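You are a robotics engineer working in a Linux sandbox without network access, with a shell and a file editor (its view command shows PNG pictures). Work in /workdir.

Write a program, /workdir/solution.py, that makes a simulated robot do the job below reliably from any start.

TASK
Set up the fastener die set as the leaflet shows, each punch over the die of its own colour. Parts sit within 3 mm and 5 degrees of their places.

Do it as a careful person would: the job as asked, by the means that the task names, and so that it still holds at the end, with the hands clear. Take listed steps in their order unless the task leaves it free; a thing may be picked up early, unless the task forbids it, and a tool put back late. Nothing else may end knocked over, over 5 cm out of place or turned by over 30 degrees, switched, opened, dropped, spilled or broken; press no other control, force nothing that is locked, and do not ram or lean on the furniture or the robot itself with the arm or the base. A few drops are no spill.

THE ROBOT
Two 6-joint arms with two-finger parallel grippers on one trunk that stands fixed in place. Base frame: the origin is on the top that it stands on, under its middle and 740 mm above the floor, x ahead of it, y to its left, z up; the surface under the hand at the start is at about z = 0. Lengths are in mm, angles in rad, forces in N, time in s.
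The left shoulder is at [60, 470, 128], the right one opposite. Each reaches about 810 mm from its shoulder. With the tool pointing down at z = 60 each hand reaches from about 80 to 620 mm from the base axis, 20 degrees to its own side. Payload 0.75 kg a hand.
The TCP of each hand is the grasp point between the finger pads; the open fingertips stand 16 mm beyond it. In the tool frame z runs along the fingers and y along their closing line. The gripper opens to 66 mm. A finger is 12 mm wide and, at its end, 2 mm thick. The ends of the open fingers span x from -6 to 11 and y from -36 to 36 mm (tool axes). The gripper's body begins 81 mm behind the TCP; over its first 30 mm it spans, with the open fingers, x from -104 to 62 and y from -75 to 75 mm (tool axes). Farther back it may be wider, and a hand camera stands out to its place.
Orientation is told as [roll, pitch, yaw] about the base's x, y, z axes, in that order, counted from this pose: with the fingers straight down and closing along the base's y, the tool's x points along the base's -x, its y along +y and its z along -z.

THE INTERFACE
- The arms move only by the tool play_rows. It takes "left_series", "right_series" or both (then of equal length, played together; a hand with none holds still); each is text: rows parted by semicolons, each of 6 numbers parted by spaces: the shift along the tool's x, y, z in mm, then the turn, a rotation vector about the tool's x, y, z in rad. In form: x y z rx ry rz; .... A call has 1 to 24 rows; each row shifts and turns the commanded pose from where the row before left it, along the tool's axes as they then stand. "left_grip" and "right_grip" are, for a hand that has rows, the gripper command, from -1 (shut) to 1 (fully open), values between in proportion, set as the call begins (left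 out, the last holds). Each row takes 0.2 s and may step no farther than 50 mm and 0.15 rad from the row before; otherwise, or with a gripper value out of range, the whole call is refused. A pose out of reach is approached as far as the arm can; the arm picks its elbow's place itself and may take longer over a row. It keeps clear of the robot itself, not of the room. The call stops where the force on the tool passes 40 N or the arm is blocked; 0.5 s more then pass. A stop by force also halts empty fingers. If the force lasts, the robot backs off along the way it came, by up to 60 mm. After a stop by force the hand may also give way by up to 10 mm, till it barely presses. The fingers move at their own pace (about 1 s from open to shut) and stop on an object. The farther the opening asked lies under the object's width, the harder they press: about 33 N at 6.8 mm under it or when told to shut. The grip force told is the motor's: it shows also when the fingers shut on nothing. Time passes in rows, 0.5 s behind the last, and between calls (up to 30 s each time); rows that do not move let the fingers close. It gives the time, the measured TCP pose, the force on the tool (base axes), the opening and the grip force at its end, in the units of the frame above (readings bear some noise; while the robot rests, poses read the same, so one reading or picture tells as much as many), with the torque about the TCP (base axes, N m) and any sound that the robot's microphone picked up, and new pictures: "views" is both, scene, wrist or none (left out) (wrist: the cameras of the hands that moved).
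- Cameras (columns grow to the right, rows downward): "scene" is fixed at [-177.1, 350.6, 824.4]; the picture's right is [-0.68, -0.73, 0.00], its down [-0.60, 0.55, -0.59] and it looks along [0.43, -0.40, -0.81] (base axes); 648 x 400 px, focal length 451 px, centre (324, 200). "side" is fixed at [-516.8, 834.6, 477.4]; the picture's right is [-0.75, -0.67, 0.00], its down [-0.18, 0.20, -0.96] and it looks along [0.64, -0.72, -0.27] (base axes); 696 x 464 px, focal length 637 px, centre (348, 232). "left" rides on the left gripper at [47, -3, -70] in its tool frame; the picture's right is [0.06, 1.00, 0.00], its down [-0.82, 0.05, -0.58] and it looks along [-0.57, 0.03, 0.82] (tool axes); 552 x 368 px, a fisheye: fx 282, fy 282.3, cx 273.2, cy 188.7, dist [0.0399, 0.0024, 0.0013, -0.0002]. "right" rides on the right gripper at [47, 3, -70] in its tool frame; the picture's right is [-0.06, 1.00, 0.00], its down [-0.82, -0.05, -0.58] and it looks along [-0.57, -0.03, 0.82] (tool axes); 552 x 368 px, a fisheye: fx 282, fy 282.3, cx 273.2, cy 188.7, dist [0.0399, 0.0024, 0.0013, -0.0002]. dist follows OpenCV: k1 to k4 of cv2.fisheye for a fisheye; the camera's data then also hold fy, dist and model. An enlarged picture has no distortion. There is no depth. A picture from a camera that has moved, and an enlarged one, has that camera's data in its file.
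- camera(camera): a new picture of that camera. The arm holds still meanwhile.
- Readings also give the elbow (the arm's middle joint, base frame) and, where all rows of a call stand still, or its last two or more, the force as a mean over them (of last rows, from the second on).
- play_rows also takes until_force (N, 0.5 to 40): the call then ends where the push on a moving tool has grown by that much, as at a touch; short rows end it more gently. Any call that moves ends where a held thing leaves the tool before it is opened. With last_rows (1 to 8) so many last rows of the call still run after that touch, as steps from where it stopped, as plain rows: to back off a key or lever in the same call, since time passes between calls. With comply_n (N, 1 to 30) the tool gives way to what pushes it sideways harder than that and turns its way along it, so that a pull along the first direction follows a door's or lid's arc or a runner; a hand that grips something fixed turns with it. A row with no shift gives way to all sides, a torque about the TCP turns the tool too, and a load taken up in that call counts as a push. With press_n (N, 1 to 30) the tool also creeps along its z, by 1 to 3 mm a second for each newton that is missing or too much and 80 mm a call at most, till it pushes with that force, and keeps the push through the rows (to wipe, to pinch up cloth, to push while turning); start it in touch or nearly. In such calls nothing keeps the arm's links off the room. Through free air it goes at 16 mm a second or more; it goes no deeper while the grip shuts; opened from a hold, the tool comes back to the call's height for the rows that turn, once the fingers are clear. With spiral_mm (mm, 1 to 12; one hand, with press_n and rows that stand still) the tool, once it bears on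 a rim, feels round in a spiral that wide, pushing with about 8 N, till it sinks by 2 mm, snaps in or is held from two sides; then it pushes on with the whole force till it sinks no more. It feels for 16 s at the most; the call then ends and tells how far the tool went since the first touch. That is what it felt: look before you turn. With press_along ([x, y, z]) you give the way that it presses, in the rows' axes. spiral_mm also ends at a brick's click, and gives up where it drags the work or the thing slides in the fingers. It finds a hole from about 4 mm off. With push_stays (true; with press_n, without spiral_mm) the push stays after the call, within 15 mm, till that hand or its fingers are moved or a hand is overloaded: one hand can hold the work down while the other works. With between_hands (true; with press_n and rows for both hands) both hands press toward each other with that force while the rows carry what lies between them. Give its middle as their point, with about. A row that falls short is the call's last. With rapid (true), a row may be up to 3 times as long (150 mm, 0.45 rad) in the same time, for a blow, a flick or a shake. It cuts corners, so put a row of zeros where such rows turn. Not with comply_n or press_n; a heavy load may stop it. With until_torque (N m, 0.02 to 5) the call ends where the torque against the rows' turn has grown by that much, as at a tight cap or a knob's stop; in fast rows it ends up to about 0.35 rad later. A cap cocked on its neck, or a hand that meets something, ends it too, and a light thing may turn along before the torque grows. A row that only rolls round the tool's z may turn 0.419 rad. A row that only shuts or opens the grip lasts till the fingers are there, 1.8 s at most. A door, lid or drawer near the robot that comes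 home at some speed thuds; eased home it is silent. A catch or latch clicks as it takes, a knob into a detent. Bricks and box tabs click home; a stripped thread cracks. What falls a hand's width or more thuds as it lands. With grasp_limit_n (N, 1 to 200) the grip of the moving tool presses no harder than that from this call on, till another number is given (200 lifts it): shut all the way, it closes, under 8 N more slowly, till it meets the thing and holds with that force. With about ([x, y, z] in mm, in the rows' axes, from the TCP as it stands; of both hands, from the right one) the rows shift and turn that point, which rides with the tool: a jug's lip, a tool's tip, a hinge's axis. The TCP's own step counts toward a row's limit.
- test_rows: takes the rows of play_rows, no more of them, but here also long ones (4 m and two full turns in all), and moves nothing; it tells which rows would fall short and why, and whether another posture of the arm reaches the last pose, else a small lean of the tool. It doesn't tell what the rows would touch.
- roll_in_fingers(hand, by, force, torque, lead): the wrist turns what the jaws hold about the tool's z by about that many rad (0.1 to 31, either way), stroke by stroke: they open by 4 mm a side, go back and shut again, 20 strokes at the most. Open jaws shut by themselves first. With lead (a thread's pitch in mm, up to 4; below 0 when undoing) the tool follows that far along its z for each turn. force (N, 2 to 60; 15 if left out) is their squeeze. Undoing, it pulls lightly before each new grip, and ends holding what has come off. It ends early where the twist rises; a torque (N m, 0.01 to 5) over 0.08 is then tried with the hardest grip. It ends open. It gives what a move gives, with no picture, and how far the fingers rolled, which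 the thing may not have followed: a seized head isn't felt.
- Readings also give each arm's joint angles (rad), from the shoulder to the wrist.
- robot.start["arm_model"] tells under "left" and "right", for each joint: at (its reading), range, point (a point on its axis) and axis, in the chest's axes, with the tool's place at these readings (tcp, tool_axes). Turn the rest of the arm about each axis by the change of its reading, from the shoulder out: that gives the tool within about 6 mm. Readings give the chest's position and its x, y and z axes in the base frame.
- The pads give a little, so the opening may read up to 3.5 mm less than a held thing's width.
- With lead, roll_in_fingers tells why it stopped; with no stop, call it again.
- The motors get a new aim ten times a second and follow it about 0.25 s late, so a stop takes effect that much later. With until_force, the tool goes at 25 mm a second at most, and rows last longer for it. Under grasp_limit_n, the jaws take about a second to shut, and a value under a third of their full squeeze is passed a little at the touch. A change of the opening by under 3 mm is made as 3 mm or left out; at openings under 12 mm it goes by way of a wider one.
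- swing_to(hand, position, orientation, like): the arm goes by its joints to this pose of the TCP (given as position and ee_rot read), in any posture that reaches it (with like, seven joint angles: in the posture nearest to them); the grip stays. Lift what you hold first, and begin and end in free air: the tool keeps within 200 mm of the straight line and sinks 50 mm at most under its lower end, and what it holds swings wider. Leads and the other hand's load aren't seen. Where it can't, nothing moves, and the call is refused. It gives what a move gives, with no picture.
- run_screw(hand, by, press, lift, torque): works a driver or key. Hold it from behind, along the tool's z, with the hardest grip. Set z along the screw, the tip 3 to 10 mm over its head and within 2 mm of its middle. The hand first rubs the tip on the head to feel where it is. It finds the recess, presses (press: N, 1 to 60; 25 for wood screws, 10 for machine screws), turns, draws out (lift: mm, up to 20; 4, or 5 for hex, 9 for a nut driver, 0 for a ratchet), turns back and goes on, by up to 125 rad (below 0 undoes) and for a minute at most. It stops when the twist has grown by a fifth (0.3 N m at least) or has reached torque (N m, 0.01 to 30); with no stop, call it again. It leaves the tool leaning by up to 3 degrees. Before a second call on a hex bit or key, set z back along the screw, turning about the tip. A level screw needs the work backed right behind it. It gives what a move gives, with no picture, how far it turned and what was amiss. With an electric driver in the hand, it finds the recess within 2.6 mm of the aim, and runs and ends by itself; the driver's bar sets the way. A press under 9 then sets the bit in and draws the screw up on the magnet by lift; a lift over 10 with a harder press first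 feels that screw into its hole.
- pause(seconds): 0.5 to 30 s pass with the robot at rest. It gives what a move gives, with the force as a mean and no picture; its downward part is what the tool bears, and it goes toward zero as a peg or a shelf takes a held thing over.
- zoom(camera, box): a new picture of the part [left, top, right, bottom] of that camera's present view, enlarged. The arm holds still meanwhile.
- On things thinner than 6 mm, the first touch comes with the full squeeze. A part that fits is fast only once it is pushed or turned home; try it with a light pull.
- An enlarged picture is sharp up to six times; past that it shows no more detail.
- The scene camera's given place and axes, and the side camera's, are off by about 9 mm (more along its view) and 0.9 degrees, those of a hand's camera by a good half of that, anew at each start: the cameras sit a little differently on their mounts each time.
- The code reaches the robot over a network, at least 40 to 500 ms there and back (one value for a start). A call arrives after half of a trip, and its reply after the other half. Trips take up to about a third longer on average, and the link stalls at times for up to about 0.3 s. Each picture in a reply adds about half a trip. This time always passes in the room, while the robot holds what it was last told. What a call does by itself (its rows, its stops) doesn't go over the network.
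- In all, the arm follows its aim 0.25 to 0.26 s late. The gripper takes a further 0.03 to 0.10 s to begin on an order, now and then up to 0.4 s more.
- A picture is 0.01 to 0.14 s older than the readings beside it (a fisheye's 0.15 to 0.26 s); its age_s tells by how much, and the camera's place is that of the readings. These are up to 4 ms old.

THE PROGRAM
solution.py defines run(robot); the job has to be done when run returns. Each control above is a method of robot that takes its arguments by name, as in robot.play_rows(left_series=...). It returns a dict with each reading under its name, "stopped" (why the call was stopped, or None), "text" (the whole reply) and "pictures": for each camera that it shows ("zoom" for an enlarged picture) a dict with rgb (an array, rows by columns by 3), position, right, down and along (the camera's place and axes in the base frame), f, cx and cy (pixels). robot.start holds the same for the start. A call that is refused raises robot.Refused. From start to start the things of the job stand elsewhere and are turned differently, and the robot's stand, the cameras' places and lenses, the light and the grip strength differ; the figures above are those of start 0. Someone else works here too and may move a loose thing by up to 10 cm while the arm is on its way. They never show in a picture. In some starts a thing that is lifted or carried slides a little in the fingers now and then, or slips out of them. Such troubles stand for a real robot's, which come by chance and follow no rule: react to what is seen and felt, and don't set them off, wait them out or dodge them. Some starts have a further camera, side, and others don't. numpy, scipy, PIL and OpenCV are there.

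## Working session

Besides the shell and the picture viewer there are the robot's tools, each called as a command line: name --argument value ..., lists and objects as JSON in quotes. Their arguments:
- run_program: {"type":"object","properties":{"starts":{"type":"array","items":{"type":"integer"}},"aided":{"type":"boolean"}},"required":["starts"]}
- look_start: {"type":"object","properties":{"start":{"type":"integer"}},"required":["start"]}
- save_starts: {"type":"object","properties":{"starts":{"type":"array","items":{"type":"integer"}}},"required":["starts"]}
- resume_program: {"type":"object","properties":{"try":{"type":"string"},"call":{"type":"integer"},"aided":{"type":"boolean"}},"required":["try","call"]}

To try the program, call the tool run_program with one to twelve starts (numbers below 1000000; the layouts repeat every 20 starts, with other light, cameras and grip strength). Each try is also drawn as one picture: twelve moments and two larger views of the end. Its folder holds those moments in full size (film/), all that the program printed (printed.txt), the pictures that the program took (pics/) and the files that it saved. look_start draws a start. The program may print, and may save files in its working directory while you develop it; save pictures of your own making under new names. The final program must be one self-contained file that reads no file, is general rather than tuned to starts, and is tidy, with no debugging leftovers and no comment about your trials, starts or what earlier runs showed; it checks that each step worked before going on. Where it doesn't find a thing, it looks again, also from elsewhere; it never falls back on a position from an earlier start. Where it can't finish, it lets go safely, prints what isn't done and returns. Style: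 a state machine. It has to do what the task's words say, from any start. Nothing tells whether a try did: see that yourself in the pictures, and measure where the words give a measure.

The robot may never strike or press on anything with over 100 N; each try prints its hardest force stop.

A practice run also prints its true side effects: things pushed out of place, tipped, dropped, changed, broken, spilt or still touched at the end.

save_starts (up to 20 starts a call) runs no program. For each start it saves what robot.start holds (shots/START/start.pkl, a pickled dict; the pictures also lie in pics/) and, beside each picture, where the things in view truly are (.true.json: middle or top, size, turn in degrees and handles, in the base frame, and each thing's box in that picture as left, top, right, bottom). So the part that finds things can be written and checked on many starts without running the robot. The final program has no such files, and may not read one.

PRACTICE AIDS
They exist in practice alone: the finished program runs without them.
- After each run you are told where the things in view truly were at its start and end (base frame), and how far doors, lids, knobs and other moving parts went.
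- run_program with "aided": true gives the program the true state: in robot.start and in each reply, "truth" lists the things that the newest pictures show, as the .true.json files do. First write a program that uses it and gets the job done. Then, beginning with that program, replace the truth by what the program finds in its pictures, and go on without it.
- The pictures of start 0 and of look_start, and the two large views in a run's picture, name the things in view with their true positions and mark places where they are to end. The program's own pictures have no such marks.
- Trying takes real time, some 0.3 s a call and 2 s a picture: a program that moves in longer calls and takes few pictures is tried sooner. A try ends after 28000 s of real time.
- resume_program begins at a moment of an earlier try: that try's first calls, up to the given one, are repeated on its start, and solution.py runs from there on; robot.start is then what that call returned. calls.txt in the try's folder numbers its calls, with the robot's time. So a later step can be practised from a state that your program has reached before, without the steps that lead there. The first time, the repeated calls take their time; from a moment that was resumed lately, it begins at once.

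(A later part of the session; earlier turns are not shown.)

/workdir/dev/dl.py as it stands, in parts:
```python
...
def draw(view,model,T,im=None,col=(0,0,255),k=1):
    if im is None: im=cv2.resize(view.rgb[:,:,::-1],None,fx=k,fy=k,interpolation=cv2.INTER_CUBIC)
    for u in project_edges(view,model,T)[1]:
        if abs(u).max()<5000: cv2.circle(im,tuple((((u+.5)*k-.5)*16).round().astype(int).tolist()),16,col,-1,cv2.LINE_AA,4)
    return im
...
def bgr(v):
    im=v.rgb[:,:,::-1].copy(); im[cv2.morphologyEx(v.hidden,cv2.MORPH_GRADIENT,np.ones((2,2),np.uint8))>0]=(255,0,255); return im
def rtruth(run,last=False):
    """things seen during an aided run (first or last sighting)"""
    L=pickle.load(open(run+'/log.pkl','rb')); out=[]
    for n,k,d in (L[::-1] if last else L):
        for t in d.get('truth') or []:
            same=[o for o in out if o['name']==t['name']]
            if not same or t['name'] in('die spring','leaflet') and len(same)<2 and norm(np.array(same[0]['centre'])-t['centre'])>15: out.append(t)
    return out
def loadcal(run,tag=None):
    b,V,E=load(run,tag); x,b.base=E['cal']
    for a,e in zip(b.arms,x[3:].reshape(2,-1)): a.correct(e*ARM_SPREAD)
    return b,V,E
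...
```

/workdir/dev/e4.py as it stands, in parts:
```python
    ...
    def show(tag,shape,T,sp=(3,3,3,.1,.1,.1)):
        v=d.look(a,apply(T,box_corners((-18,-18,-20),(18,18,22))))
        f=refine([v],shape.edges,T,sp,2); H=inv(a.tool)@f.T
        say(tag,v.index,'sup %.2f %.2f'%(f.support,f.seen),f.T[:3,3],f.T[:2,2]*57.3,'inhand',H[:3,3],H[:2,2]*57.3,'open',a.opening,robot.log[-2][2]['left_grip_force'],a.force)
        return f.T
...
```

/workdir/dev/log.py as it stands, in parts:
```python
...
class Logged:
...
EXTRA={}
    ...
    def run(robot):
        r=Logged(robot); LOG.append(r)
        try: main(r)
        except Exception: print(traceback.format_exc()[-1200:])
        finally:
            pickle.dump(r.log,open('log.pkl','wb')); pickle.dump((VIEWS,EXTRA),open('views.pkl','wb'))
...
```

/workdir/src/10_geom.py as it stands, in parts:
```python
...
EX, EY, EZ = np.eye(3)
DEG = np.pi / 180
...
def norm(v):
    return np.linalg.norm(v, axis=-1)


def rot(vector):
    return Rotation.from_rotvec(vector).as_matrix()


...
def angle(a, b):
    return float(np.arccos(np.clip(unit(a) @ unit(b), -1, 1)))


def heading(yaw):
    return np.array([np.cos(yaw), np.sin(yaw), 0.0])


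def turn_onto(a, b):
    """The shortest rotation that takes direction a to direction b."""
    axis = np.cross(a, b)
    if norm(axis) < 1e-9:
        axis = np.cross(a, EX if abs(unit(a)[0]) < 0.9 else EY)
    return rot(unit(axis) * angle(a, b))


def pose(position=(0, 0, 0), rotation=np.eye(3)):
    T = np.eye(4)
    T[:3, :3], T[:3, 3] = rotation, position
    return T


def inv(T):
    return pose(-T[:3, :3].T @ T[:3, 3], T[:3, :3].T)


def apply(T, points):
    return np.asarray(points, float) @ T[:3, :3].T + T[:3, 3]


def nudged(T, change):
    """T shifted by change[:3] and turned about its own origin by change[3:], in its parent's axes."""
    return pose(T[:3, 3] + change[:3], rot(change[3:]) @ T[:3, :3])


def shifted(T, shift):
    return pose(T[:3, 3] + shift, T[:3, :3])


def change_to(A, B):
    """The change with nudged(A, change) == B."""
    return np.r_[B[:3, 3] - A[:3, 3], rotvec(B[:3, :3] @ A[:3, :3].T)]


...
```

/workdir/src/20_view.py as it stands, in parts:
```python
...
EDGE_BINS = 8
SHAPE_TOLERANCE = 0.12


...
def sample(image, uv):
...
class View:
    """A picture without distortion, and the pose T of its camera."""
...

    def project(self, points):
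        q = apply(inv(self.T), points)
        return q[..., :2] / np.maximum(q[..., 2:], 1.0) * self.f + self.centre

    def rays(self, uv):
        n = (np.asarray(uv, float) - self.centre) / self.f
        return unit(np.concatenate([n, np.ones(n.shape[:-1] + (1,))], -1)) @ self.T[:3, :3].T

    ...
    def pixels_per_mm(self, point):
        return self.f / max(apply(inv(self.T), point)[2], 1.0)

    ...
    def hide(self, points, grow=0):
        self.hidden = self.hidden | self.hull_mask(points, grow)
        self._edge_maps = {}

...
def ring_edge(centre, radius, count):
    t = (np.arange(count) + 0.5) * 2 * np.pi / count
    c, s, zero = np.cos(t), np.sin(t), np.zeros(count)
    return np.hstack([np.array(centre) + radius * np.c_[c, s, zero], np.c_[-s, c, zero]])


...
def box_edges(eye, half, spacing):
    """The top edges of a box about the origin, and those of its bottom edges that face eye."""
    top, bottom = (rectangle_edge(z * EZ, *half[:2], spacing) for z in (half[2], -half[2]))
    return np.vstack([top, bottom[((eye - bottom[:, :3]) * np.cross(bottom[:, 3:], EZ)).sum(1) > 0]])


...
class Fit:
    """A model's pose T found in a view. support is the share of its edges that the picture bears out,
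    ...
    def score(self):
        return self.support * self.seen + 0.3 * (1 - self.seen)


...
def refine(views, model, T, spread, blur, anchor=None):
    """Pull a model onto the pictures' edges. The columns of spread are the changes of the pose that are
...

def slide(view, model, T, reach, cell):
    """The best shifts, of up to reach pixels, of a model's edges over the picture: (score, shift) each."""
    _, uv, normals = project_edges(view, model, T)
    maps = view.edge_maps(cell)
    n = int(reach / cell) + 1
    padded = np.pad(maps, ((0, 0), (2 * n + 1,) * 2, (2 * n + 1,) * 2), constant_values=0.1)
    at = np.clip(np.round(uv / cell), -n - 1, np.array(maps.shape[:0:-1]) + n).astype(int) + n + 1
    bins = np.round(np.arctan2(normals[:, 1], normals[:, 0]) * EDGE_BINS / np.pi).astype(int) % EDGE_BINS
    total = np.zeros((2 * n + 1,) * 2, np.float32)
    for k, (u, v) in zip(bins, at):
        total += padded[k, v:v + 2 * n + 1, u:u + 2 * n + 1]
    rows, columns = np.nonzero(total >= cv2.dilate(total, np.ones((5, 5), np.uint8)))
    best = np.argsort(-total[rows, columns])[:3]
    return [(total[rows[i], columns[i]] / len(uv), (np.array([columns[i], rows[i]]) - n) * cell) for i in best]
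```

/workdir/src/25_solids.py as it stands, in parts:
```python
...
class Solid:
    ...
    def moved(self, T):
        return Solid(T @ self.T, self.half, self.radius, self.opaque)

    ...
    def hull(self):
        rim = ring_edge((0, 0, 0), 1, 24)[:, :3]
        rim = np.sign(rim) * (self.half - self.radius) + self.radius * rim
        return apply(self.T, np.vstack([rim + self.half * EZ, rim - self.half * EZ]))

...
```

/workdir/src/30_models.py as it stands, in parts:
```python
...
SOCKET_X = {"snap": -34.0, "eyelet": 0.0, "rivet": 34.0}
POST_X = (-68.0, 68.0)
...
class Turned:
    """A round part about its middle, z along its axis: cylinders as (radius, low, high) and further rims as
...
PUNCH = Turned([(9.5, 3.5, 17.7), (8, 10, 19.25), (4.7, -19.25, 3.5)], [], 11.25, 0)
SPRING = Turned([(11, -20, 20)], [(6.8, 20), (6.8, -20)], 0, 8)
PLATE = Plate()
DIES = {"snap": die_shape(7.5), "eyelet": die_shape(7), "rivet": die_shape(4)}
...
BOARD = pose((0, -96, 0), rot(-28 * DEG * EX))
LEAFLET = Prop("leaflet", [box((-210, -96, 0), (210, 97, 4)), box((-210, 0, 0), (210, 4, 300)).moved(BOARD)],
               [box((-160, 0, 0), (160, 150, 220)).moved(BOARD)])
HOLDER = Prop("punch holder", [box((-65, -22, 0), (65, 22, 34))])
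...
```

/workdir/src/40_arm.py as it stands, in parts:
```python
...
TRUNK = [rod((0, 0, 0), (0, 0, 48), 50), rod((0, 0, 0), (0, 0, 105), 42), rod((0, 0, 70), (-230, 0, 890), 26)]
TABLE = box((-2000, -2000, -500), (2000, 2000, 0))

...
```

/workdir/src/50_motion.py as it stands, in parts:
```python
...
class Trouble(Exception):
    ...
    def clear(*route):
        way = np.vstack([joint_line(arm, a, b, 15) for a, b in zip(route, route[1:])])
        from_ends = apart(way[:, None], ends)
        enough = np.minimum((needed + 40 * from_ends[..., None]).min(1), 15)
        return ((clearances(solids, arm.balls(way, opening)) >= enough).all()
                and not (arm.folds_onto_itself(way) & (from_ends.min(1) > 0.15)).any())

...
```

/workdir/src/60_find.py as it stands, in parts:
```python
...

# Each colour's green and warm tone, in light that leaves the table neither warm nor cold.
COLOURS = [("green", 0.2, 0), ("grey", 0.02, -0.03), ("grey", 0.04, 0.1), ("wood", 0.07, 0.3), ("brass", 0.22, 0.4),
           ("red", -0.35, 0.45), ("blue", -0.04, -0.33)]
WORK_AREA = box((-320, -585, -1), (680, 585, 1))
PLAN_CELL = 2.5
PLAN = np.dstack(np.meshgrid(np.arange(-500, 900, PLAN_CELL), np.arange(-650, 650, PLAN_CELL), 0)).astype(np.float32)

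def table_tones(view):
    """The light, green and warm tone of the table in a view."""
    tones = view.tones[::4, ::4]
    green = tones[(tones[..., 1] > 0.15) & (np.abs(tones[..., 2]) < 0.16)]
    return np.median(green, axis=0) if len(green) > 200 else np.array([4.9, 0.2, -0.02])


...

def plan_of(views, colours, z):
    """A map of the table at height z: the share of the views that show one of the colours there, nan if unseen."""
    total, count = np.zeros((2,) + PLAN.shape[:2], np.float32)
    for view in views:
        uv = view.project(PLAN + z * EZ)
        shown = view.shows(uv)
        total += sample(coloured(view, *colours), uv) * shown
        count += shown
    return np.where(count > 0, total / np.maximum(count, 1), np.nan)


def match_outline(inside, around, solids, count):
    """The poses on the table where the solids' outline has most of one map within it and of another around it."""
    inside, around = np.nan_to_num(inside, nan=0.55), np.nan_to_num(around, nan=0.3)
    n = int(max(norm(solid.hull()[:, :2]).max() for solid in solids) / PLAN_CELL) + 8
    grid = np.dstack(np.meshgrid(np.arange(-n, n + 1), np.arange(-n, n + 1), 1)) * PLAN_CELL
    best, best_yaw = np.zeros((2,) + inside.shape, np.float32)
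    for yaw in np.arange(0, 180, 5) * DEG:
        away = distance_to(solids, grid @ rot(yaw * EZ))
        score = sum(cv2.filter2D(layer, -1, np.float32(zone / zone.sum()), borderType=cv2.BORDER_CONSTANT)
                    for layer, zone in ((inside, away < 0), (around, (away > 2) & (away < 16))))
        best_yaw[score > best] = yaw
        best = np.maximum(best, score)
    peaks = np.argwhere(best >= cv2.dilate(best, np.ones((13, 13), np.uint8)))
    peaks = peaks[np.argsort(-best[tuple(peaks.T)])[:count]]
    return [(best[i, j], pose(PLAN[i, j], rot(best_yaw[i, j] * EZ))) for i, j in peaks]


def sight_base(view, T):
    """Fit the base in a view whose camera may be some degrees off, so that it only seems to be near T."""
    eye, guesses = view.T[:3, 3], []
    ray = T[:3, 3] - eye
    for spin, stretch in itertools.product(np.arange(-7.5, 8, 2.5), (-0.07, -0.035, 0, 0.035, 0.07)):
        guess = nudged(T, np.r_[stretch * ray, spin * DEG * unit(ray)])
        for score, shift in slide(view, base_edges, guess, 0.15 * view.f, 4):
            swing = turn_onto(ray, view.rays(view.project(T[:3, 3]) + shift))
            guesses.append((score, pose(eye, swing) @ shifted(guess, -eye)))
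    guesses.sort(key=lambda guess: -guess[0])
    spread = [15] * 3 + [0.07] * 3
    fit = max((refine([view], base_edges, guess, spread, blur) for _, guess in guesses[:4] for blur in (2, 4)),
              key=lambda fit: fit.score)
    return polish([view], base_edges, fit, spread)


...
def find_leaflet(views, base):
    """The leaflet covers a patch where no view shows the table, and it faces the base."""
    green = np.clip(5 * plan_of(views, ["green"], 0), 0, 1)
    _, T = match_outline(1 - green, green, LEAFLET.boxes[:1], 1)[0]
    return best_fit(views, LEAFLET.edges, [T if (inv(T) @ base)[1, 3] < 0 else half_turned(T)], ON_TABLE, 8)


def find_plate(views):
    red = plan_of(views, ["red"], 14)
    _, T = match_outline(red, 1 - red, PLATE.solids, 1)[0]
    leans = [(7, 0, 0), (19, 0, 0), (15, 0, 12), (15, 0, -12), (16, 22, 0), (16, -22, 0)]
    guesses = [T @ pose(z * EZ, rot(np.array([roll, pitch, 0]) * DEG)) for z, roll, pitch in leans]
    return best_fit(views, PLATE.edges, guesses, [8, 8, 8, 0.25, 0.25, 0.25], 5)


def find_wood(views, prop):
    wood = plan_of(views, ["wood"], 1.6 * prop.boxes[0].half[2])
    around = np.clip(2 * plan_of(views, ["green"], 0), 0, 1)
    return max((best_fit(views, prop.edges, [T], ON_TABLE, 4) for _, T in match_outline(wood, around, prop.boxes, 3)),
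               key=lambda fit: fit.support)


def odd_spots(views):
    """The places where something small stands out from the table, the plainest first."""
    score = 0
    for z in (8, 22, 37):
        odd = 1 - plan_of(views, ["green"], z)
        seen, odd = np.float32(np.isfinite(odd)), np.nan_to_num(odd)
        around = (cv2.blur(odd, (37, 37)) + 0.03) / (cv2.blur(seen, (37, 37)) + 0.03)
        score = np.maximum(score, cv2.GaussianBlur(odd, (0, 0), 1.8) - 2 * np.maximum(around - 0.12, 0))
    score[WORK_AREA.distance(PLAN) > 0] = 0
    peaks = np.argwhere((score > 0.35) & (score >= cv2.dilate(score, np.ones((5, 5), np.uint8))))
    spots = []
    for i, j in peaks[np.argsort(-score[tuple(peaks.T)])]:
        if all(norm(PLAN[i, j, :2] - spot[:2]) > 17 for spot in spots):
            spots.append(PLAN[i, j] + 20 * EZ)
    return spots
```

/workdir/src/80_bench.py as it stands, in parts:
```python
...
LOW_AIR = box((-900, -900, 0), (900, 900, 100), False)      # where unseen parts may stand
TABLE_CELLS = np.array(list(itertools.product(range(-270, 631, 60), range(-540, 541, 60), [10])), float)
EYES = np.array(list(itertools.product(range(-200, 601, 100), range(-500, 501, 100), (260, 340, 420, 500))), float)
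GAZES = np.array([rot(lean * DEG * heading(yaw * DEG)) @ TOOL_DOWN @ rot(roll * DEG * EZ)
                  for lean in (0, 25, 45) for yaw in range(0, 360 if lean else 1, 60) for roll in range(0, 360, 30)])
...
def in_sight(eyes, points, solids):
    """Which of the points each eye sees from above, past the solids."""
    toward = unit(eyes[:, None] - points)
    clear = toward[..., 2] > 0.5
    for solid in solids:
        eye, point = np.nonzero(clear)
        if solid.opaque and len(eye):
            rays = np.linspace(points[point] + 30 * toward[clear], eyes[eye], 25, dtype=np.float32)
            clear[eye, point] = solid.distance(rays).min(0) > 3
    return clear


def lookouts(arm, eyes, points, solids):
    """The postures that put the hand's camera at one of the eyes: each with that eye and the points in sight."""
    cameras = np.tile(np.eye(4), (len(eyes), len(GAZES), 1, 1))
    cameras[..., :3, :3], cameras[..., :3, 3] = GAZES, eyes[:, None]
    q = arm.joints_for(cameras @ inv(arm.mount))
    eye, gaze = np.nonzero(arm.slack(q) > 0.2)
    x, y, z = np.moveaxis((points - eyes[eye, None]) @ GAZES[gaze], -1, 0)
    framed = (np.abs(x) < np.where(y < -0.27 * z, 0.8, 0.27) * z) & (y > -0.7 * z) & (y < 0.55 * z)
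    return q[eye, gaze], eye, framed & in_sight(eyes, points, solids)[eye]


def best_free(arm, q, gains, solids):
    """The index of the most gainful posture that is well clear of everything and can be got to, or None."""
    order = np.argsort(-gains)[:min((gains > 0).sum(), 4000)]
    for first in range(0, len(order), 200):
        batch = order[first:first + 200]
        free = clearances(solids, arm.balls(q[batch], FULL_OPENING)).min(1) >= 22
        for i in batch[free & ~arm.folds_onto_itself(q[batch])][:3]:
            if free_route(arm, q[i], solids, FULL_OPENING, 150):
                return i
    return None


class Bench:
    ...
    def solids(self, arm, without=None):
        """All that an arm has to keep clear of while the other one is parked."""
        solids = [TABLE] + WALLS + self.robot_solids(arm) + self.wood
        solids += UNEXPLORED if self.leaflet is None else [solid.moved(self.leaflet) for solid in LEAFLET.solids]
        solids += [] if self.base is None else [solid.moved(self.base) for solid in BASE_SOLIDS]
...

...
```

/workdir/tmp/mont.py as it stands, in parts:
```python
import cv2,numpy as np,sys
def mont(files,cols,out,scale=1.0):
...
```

```bash
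cd /workdir && python - <<'E'
s=open('/workdir/src/60_find.py').read()
i=s.index("# Each colour's"); j=s.index('WORK_AREA =')
colours=s[i:j]; s=s[:i]+s[j:]
i=s.index('def table_tones'); j=s.index('def match_outline')
s=s[:i]+'''def plan_of(views, colours, z):
    """A map of the table at height z: the share of the views that show one of the colours there, nan if unseen."""
    sums = np.zeros(PLAN.shape[:2] + (2,), np.float32)
    cell_to_point = np.array([[PLAN_CELL, 0, 0, 0], [0, PLAN_CELL, 0, 0], [*PLAN[0, 0, :2], z, 1]]).T
    for view in views:
        lens = np.array([[view.f, 0, view.centre[0], 0], [0, view.f, view.centre[1], 0], [0, 0, 1, 0]])
        layers = np.dstack([view.coloured(*colours) & (view.hidden == 0), view.hidden == 0]).astype(np.float32)
        sums += cv2.warpPerspective(layers, lens @ inv(view.T) @ cell_to_point, PLAN.shape[1::-1],
                                    flags=cv2.INTER_LINEAR | cv2.WARP_INVERSE_MAP)
    return np.where(sums[..., 1] > 0.5, sums[..., 0] / np.maximum(sums[..., 1], 0.5), np.nan)


'''+s[j:]
open('/workdir/src/60_find.py','w').write(s)
s=open('/workdir/src/20_view.py').read()
s=s.replace("SHAPE_TOLERANCE = 0.12\n","SHAPE_TOLERANCE = 0.12\n"+colours)
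s=s.replace('''    def project(self''','''    @functools.cached_property
    def table_tones(self):
        """How light and how warm the table looks."""
        tones = self.tones[::4, ::4]
        green = tones[(tones[..., 1] > 0.15) & (np.abs(tones[..., 2]) < 0.16)]
        return np.float32((np.median(green, axis=0) if len(green) > 200 else np.array([4.9, 0, 0])) * [1, 0, 1])

    @functools.cached_property
    def colours(self):
        light, green, warm = cv2.split(self.tones - self.table_tones)
        nearest = np.argmin([(green - g) ** 2 + (warm - w) ** 2 for _, g, w in COLOURS], axis=0)
        return np.uint8(np.where((nearest <= 2) & (light < -0.6), len(COLOURS), nearest))

    def coloured(self, *names):
        """The pixels that have one of the named colours; a dark grey or green is 'black'."""
        return np.array([name in names for name, _, _ in COLOURS] + ["black" in names])[self.colours]

    def project(self''')
open('/workdir/src/20_view.py','w').write(s)
s=open('/workdir/src/80_bench.py').read()
old=s[s.index("    x, y, z = np.moveaxis((points - eyes"):s.index("def best_free")]
s=s.replace(old,'''    clear, rays = in_sight(eyes, points, solids)[eye], np.float32(points - eyes[:, None])
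    for k, axes in enumerate(np.float32(GAZES)):
        x, y, z = np.moveaxis(rays[eye[gaze == k]] @ axes, -1, 0)
        clear[gaze == k] &= (np.abs(x) < np.where(y < -0.27 * z, 0.8, 0.27) * z) & (y > -0.7 * z) & (y < 0.55 * z)
    return q[eye, gaze], eye, clear


''')
open('/workdir/src/80_bench.py','w').write(s)
E
cat > tmp/t.py <<'E'
exec(open('dev/dl.py').read())
import cProfile,pstats
def main():
    b,V,E=loadcal('runs/011_start239','survey')
    f=find_leaflet(V,b.base); print(f.support); print(find_plate(V).support); print(find_wood(V,HOLDER).support);print(len(odd_spots(V)))
    a=b.arms[0]; b.leaflet=f.T; q,e,s=lookouts(a,EYES,TABLE_CELLS,b.solids(a)); best_free(a,q,s.sum(1)/EYES[e,2]**4,b.solids(a)+[LOW_AIR])
    b,V,E=loadcal('runs/011_start239','cal2'); sight_base(V[0],b.base)
cProfile.run('main()','tmp/p'); 
import io; o=io.StringIO(); pstats.Stats('tmp/p',stream=o).sort_stats('cumtime').print_stats(16); print('\n'.join(l[:45]+l.split('/')[-1] for l in o.getvalue().split('\n')[8:]))
b,V,E=loadcal('runs/011_start239','spot'); V.sort(key=lambda v:v.tag); print([v.tag[4:] for v in V]); mont([bgr(v) for v in V],11,'tmp/a.png',.27)
E
python tmp/t.py
```

```text
0.5296379430439048
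0.0
0.17674104536603483
14
        1    0.000    0.000    6.130    6.130        1    0.000    0.000    6.130    6.130 {built-in method builtins.exec}
        1    0.000    0.000    6.130    6.130        1    0.000    0.000    6.130    6.130 <string>:1(<module>)
        1    0.000    0.000    6.130    6.130t.py:3(main)
        3    0.046    0.015    2.191    0.73060_find.py:20(match_outline)
      202    0.016    0.000    2.111    0.010      202    0.016    0.000    2.111    0.010 {built-in method builtins.sum}
      324    0.007    0.000    2.056    0.00660_find.py:28(<genexpr>)
      216    2.044    0.009    2.044    0.009      216    2.044    0.009    2.044    0.009 {filter2D}
        1    0.034    0.034    1.895    1.89580_bench.py:30(lookouts)
        1    0.068    0.068    1.835    1.83580_bench.py:18(in_sight)
      514    1.616    0.003    1.616    0.00325_solids.py:19(distance)
        1    0.000    0.000    1.248    1.24860_find.py:67(find_leaflet)
        7    0.039    0.006    1.071    0.15360_find.py:8(plan_of)
        1    0.000    0.000    0.952    0.95260_find.py:82(find_wood)
        1    0.000    0.000    0.938    0.93860_find.py:74(find_plate)
      210    0.524    0.002    0.524    0.002      210    0.524    0.002    0.524    0.002 {warpPerspective}
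        2    0.004    0.002    0.450    0.225        2    0.004    0.002    0.450    0.225 <string>:84(loadcal)



['00', '00', '00', '00', '00', '01', '01', '01', '01', '02', '02', '02', '02', '02', '03', '03', '04', '04', '04', '04', '05', '05', '05', '05', '06', '06', '06', '06', '06', '07', '07', '07', '07', '08', '08', '08', '08', '09', '09', '09', '09', '10', '10', '10', '10', '11', '11', '11', '11', '12', '12', '12', '12', '13', '13', '13', '13', '14', '14', '14', '14', '15', '15', '15', '15', '16', '16', '16', '16', '17', '17', '17', '17', '17']
```

View /workdir/tmp/a.png

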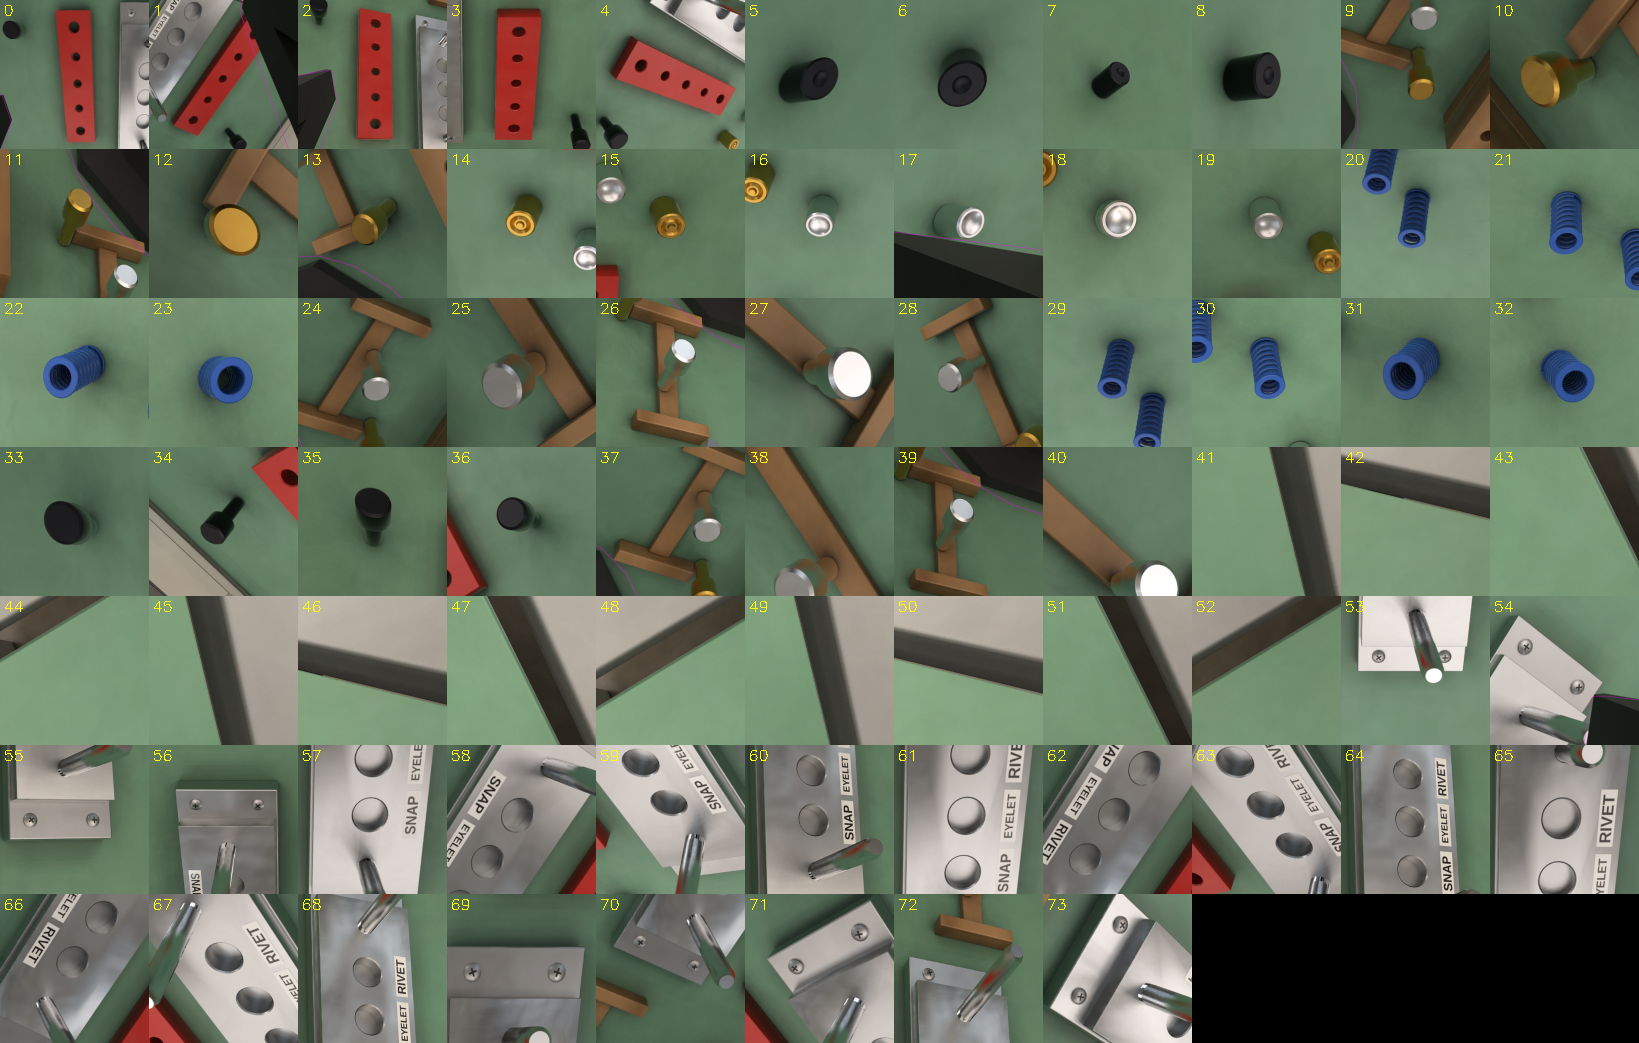

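```bash
cd /workdir && python - <<'E'
s=open('/workdir/src/20_view.py').read()
s=s.replace('''def slide(view, model, T, reach, cell):
    """The best shifts, of up to reach pixels, of a model's edges over the picture: (score, shift) each."""''','''def slide(view, model, T, n, cell):
    """How well a model's edges match the picture when shifted by -n to n cells of so many pixels."""''')
s=s.replace("    n = int(reach / cell) + 1\n    padded","    padded")
i=s.index("    rows, columns = np.nonzero(total >=")
s=s[:i]+'''    return total / len(uv)


def peaks(scores, count, size):
    """The rows and columns of the highest peaks of a map."""
    found = np.argwhere(scores >= cv2.dilate(scores, np.ones((size, size), np.uint8)))
    return found[np.argsort(-scores[tuple(found.T)])[:count]]


'''
open('/workdir/src/20_view.py','w').write(s)
s=open('/workdir/src/60_find.py').read()
s=s.replace('''        for score, shift in slide(view, base_edges, guess, 0.15 * view.f, 4):
            swing = turn_onto(ray, view.rays(view.project(T[:3, 3]) + shift))
            guesses.append((score, pose(eye, swing) @ shifted(guess, -eye)))
''','''        scores = slide(view, base_edges, guess, n, 4)
        for i, j in peaks(scores, 3, 5):
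            swing = turn_onto(ray, view.rays(view.project(T[:3, 3]) + 4 * np.array([j - n, i - n])))
            guesses.append((scores[i, j], pose(eye, swing) @ shifted(guess, -eye)))
''').replace('''    ray = T[:3, 3] - eye
''','''    ray, n = T[:3, 3] - eye, int(0.04 * view.f)
''')
s=s.replace('''    peaks = np.argwhere(best >= cv2.dilate(best, np.ones((13, 13), np.uint8)))
    peaks = peaks[np.argsort(-best[tuple(peaks.T)])[:count]]
''','').replace("for i, j in peaks]","for i, j in peaks(best, count, 13)]")
s=s.replace('''    peaks = np.argwhere((score > 0.35) & (score >= cv2.dilate(score, np.ones((5, 5), np.uint8))))
    spots = []
    for i, j in peaks[np.argsort(-score[tuple(peaks.T)])]:
        if all(''','''    spots = []
    for i, j in peaks(score, 30, 5):
        if score[i, j] > 0.35 and all(''')
s+='''UPRIGHT = np.array([EZ, -EZ])
TIPPED = np.array([rot(lean * DEG * heading(yaw)) @ EZ for lean in (15, 30, 45, 60, 76, 90)
                   for yaw in np.linspace(0, 2 * np.pi, int(32 * np.sin(lean * DEG)), False)])
NEARBY = np.mgrid[-15:16, -15:16, -3:38].reshape(3, -1).T
AIM_DOUBT = np.diag([1.2] * 3 + [0.01] * 3) ** 2      # how far two calibrated views may disagree


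def free_to_move(T, shift, turn):
    """The spread of a round part, whose turn about its own axis does not show."""
    spread = np.zeros((6, 5))
    spread[:3, :3], spread[3:, 3:] = shift * np.eye(3), turn * T[:3, :2]
    return spread


def fit_each(views, model, T, spread, blur):
    """Fit a model in each view by itself, and take the pose on which they agree best."""
    fits = [refine([view], model, T, spread, blur) for view in views]
    weights = [np.linalg.inv(4 * np.linalg.inv(fit.weight + 1e-3 * np.eye(6)) + AIM_DOUBT) for fit in fits]
    change = np.linalg.solve(sum(weights), sum(w @ change_to(T, fit.T) for w, fit in zip(weights, fits)))
    seen = np.array([fit.seen for fit in fits]) + 1e-6
    return Fit(nudged(T, change), np.average([fit.support for fit in fits], weights=seen), seen.mean(), sum(weights))


def search_part(views, shape, spot, axes):
    """The best fit of a round part near spot, with its axis near one of axes."""
    guesses = []
    for axis in axes:
        T = pose(spot, turn_onto(EZ, axis))
        T[2, 3] -= min(solid.moved(T).hull()[:, 2].min() for solid in shape.solids)
        scores = 0
        for view in views:
            cell = max(2, round(view.pixels_per_mm(spot)))
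            match = cv2.dilate(slide(view, shape.edges, T, 36, cell), np.ones((2, 2), np.uint8))
            scores += sample(match, (view.project(T[:3, 3] + NEARBY) - view.project(T[:3, 3])) / cell + 36.5)
        guesses.append((scores.max(), shifted(T, NEARBY[scores.argmax()])))
    guesses.sort(key=lambda guess: -guess[0])
    turn = 0.02 if axes is UPRIGHT else 0.15
    fits = [fit_each(views, shape.edges, T, free_to_move(T, 1.5, turn), 1.5) for _, T in guesses[:5]]
    return [fit_each(views, shape.edges, fit.T, free_to_move(fit.T, 0.7, 0.02), 1.0) for fit in fits]


'''
open('/workdir/src/60_find.py','w').write(s)
s=open('/workdir/src/80_bench.py').read()
s=s.replace('''        eye, point = np.nonzero(clear)
        if solid.opaque and len(eye):
            rays = np.linspace(points[point] + 30 * toward[clear], eyes[eye], 25, dtype=np.float32)''','''        eye, point = np.nonzero(clear & (norm(np.cross(toward, solid.T[:3, 3] - points)) < norm(solid.half)))
        if solid.opaque and len(eye):
            rays = np.linspace(points[point] + 30 * toward[eye, point], eyes[eye], 25)''')
open('/workdir/src/80_bench.py','w').write(s)
s=open('/workdir/src/40_arm.py').read().replace("(2000, 2000, 0))","(2000, 2000, 0), False)")
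open('/workdir/src/40_arm.py','w').write(s)
E
cat >> dev/dl.py <<'E'
def closeups(r):
    b,V,E=loadcal(r,'spot')
    for v in V:
        for so in LEAFLET.solids: v.hide(so.moved(E['leaflet']).hull(),5) if apply(inv(E['leaflet']@BOARD),v.T[:3,3])[1]>0 else 0
    return b,[[v for v in V if v.tag=='spot%02d'%k] for k in range(len(E['spots']))],E
def nm(t): return t['name'][:2]+t['name'].split()[1][:2]
E
cat > tmp/t.py <<'E'
exec(open('dev/dl.py').read())
for s in (231,239):
    r=f'runs/011_start{s}'; b,VV,E=closeups(r); small=[t for t in rtruth(r) if max(t['size'])<45]; t0=time.time()
    for V,spot in list(zip(VV,E['spots']))[1:]:
        if not V: continue
        t=min(small,key=lambda t:norm(spot[:2]-t['centre'][:2])); d=norm(spot[:2]-t['centre'][:2]); o=[]
        for sh in *DIES.values(),PUNCH,SPRING:
            fs=sorted(search_part(V[:3],sh,spot,UPRIGHT),key=lambda f:-f.T[2,2])
            o.append('/'.join('%.2f@%d'%(f.support,round(f.T[2,3])) for f in fs))
        print(nm(t) if d<15 else '----',len(V),*o)
    print(time.time()-t0)
E
python tmp/t.py
```

```text
ridi 4 0.68@12/0.85@12 0.69@12/0.85@12 0.85@12/0.85@12 0.24@22/0.27@28 0.20@21/0.20@20
eydi 4 0.66@12/0.84@12 0.85@12/0.84@12 0.85@12/0.84@12 0.22@16/0.29@26 0.17@16/0.18@16
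eypu 4 0.24@12/0.27@6 0.28@11/0.27@6 0.29@7/0.27@6 0.21@19/0.56@18 0.20@19/0.19@19
disp 4 0.46@25/0.47@26 0.45@26/0.47@26 0.46@26/0.47@26 0.44@18/0.39@42 0.50@17/0.51@17
disp 4 0.45@23/0.43@27 0.47@24/0.43@27 0.38@27/0.43@27 0.46@17/0.50@18 0.53@18/0.52@18
sndi 5 0.84@12/0.85@12 0.72@12/0.85@12 0.75@12/0.85@12 0.22@29/0.25@27 0.21@18/0.19@18
ripu 3 0.33@26/0.40@25 0.34@25/0.40@25 0.34@25/0.40@25 0.76@19/0.52@40 0.19@16/0.19@16
snpu 3 0.29@26/0.27@25 0.26@26/0.27@25 0.25@25/0.27@25 0.74@19/0.46@40 0.16@15/0.16@15
---- 3 0.14@15/0.14@17 0.14@17/0.14@17 0.15@18/0.14@17 0.15@50/0.18@33 0.15@21/0.15@26
---- 3 0.12@18/0.13@18 0.13@17/0.13@18 0.12@17/0.13@18 0.08@25/0.20@16 0.04@28/0.08@28
---- 3 0.14@21/0.15@22 0.13@21/0.15@22 0.12@20/0.15@22 0.15@15/0.13@17 0.11@16/0.12@18
---- 4 0.13@36/0.15@36 0.12@36/0.15@36 0.13@36/0.15@36 0.13@28/0.13@45 0.13@42/0.15@42
---- 4 0.26@11/0.35@12 0.27@11/0.35@12 0.31@12/0.35@12 0.22@16/0.23@27 0.22@43/0.22@42
---- 4 0.30@13/0.34@11 0.29@13/0.34@11 0.30@11/0.34@11 0.24@14/0.22@24 0.24@42/0.26@43
---- 5 0.31@11/0.31@10 0.33@11/0.31@10 0.34@11/0.31@10 0.24@15/0.23@24 0.27@40/0.28@40
---- 4 0.14@18/0.15@18 0.16@18/0.15@18 0.16@18/0.15@18 0.13@37/0.15@18 0.20@51/0.20@51
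7.426661968231201
ridi 4 0.65@11/0.82@11 0.67@11/0.82@11 0.80@11/0.82@11 0.27@15/0.23@27 0.21@18/0.19@18
eypu 5 0.31@25/0.34@25 0.28@25/0.34@25 0.30@25/0.34@25 0.66@18/0.41@39 0.17@19/0.16@19
eydi 2 0.64@11/0.79@12 0.79@12/0.79@12 0.80@12/0.79@12 0.27@17/0.26@25 0.20@16/0.21@16
sndi 4 0.82@11/0.82@12 0.70@12/0.82@12 0.74@12/0.82@12 0.19@19/0.25@26 0.19@18/0.19@19
disp 4 0.46@24/0.44@25 0.43@25/0.44@25 0.45@25/0.44@25 0.38@17/0.47@17 0.44@17/0.46@17
snpu 5 0.27@30/0.28@31 0.26@31/0.28@31 0.28@31/0.28@31 0.67@23/0.45@44 0.20@21/0.19@21
disp 4 0.46@24/0.48@24 0.46@24/0.48@24 0.44@24/0.48@24 0.41@17/0.41@18 0.37@16/0.36@16
ripu 4 0.27@25/0.28@24 0.26@25/0.28@24 0.26@24/0.28@24 0.68@18/0.47@39 0.18@17/0.17@17
---- 4 0.29@30/0.29@30 0.22@30/0.29@30 0.26@30/0.29@30 0.68@23/0.46@44 0.18@21/0.19@21
---- 4 0.12@21/0.13@20 0.11@21/0.13@20 0.13@20/0.13@20 0.10@15/0.11@32 0.10@16/0.10@16
---- 4 0.13@21/0.14@20 0.13@21/0.14@20 0.12@20/0.14@20 0.13@15/0.12@51 0.12@54/0.11@54
---- 4 0.12@20/0.12@20 0.10@18/0.12@20 0.12@19/0.12@20 0.13@50/0.13@53 0.14@56/0.13@56
---- 4 0.14@25/0.14@30 0.13@36/0.14@30 0.12@29/0.14@30 0.19@18/0.16@14 0.17@49/0.13@22
---- 4 0.27@10/0.33@10 0.27@11/0.33@10 0.31@11/0.33@10 0.16@16/0.18@22 0.19@39/0.19@39
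---- 4 0.25@9/0.29@10 0.24@9/0.29@10 0.27@10/0.29@10 0.19@14/0.19@26 0.18@41/0.17@42
---- 4 0.27@10/0.33@11 0.28@10/0.33@11 0.34@11/0.33@11 0.18@48/0.18@22 0.17@40/0.19@41
---- 5 0.08@43/0.18@15 0.08@43/0.18@15 0.16@12/0.18@15 0.11@35/0.10@41 0.19@36/0.18@37
7.744988203048706
```

```bash
cd /workdir && cat > tmp/t.py <<'E'
exec(open('dev/dl.py').read())
D={'disp':[],'pu':[],'pl':[]}
for s in (231,239,233):
    r=f'runs/011_start{s}'; b,VV,E=closeups(r); small=[t for t in rtruth(r) if max(t['size'])<45]
    T=E['plate']
    for _ in range(2): T=fit_each(VV[0],PLATE.edges,T,np.diag([2,2,2,.1,.05,.05]),2).T
    D['pl'].append([VV[0],T])
    for V,spot in list(zip(VV,E['spots']))[1:9]:
        t=min(small,key=lambda t:norm(spot[:2]-t['centre'][:2]))
        if nm(t)=='disp': D['disp'].append([V,max(search_part(V,Turned([(10.2, -20, 20)], [(6.5, 20), (6.5, -20)], 0, 8),spot,UPRIGHT[:1]),key=lambda f:f.support).T])
        if nm(t)[2:]=='pu': D['pu'].append([V,max(search_part(V,PUNCH,spot,UPRIGHT),key=lambda f:f.support).T])
def tune(data,make,p):
    def sc(p,keep=False):
        m=make(**p); o=[]
        for d in data:
            f=fit_each(d[0],m.edges,d[1],free_to_move(d[1],1,.01),.6); o.append(f.support)
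            if keep: d[1]=f.T
        return np.mean(o)
    best=sc(p)
    for st in (.6,.3,.15,.07):
        for k in p:
            for sg in(1,-1):
                while (v:=sc({**p,k:p[k]+sg*st}))>best+1e-4: best=v; p={**p,k:p[k]+sg*st}
        sc(p,True); best=sc(p)
    print(round(best,3),{k:round(v,2) for k,v in p.items()},[round(float(d[1][2,3]),1) for d in data]); return make(**p)
View.tones=functools.cached_property(View.tones.fget.__wrapped__); View.tones.__set_name__(View,'tones')
S=tune(D['disp'],lambda r,h,i:Turned([(r,-h,h)],[(i,h)],0,0),dict(r=10.2,h=20,i=6.5))
P=tune(D['pu'],lambda r,a,b,t,s,e:Turned([(r,a,b),(t,10,19.25),(s,e,a)],[],0,0),dict(r=9.5,a=3.5,b=17.7,t=8,s=4.7,e=-19.25))
class Pl:
    def __init__(s,x,y,z,a,b): s.edges=lambda eye:np.vstack([box_edges(eye,(x,y,z),4)]+[ring_edge((u,0,z),a,20) for u in POST_X]+[ring_edge((u,0,z),b,20) for u in SOCKET_X.values()])
Q=tune(D['pl'],Pl,dict(x=85.8,y=20.9,z=7,a=6.5,b=5.2))
ims=[]
for key,m,idx in(('disp',S,(0,3)),('pu',P,(0,1))):
    for i in idx:
        V,T=D[key][i]
        for v in sorted(V,key=lambda v:-v.pixels_per_mm(T[:3,3])*angle(v.T[:3,3]-T[:3,3],EZ))[:2]:
            f=refine([v],m.edges,T,free_to_move(T,1,.01),1); u=v.project(T[:3,3]).astype(int).clip(170,552-170); ims.append(draw(v,m.edges,f.T)[u[1]-170:u[1]+170,u[0]-170:u[0]+170])
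mont(ims,4,'tmp/a.png',1.1)
E
python tmp/t.py
```

```text
0.745 {'r': 10.8, 'h': 19.77, 'i': 6.5} [19.8, 19.4, 19.3, 19.3, 19.2, 19.1]
0.79 {'r': 9.5, 'a': 4.25, 'b': 17.62, 't': 8, 's': 5.0, 'e': -17.6} [18.1, 19.2, 19.6, 18.9, 24.1, 18.4, 18.8, 18.7, 19.1]
0.839 {'x': 86.02, 'y': 21.05, 'z': 6.55, 'a': 6.2, 'b': 5.05} [7.4, 6.3, 13.2]
```

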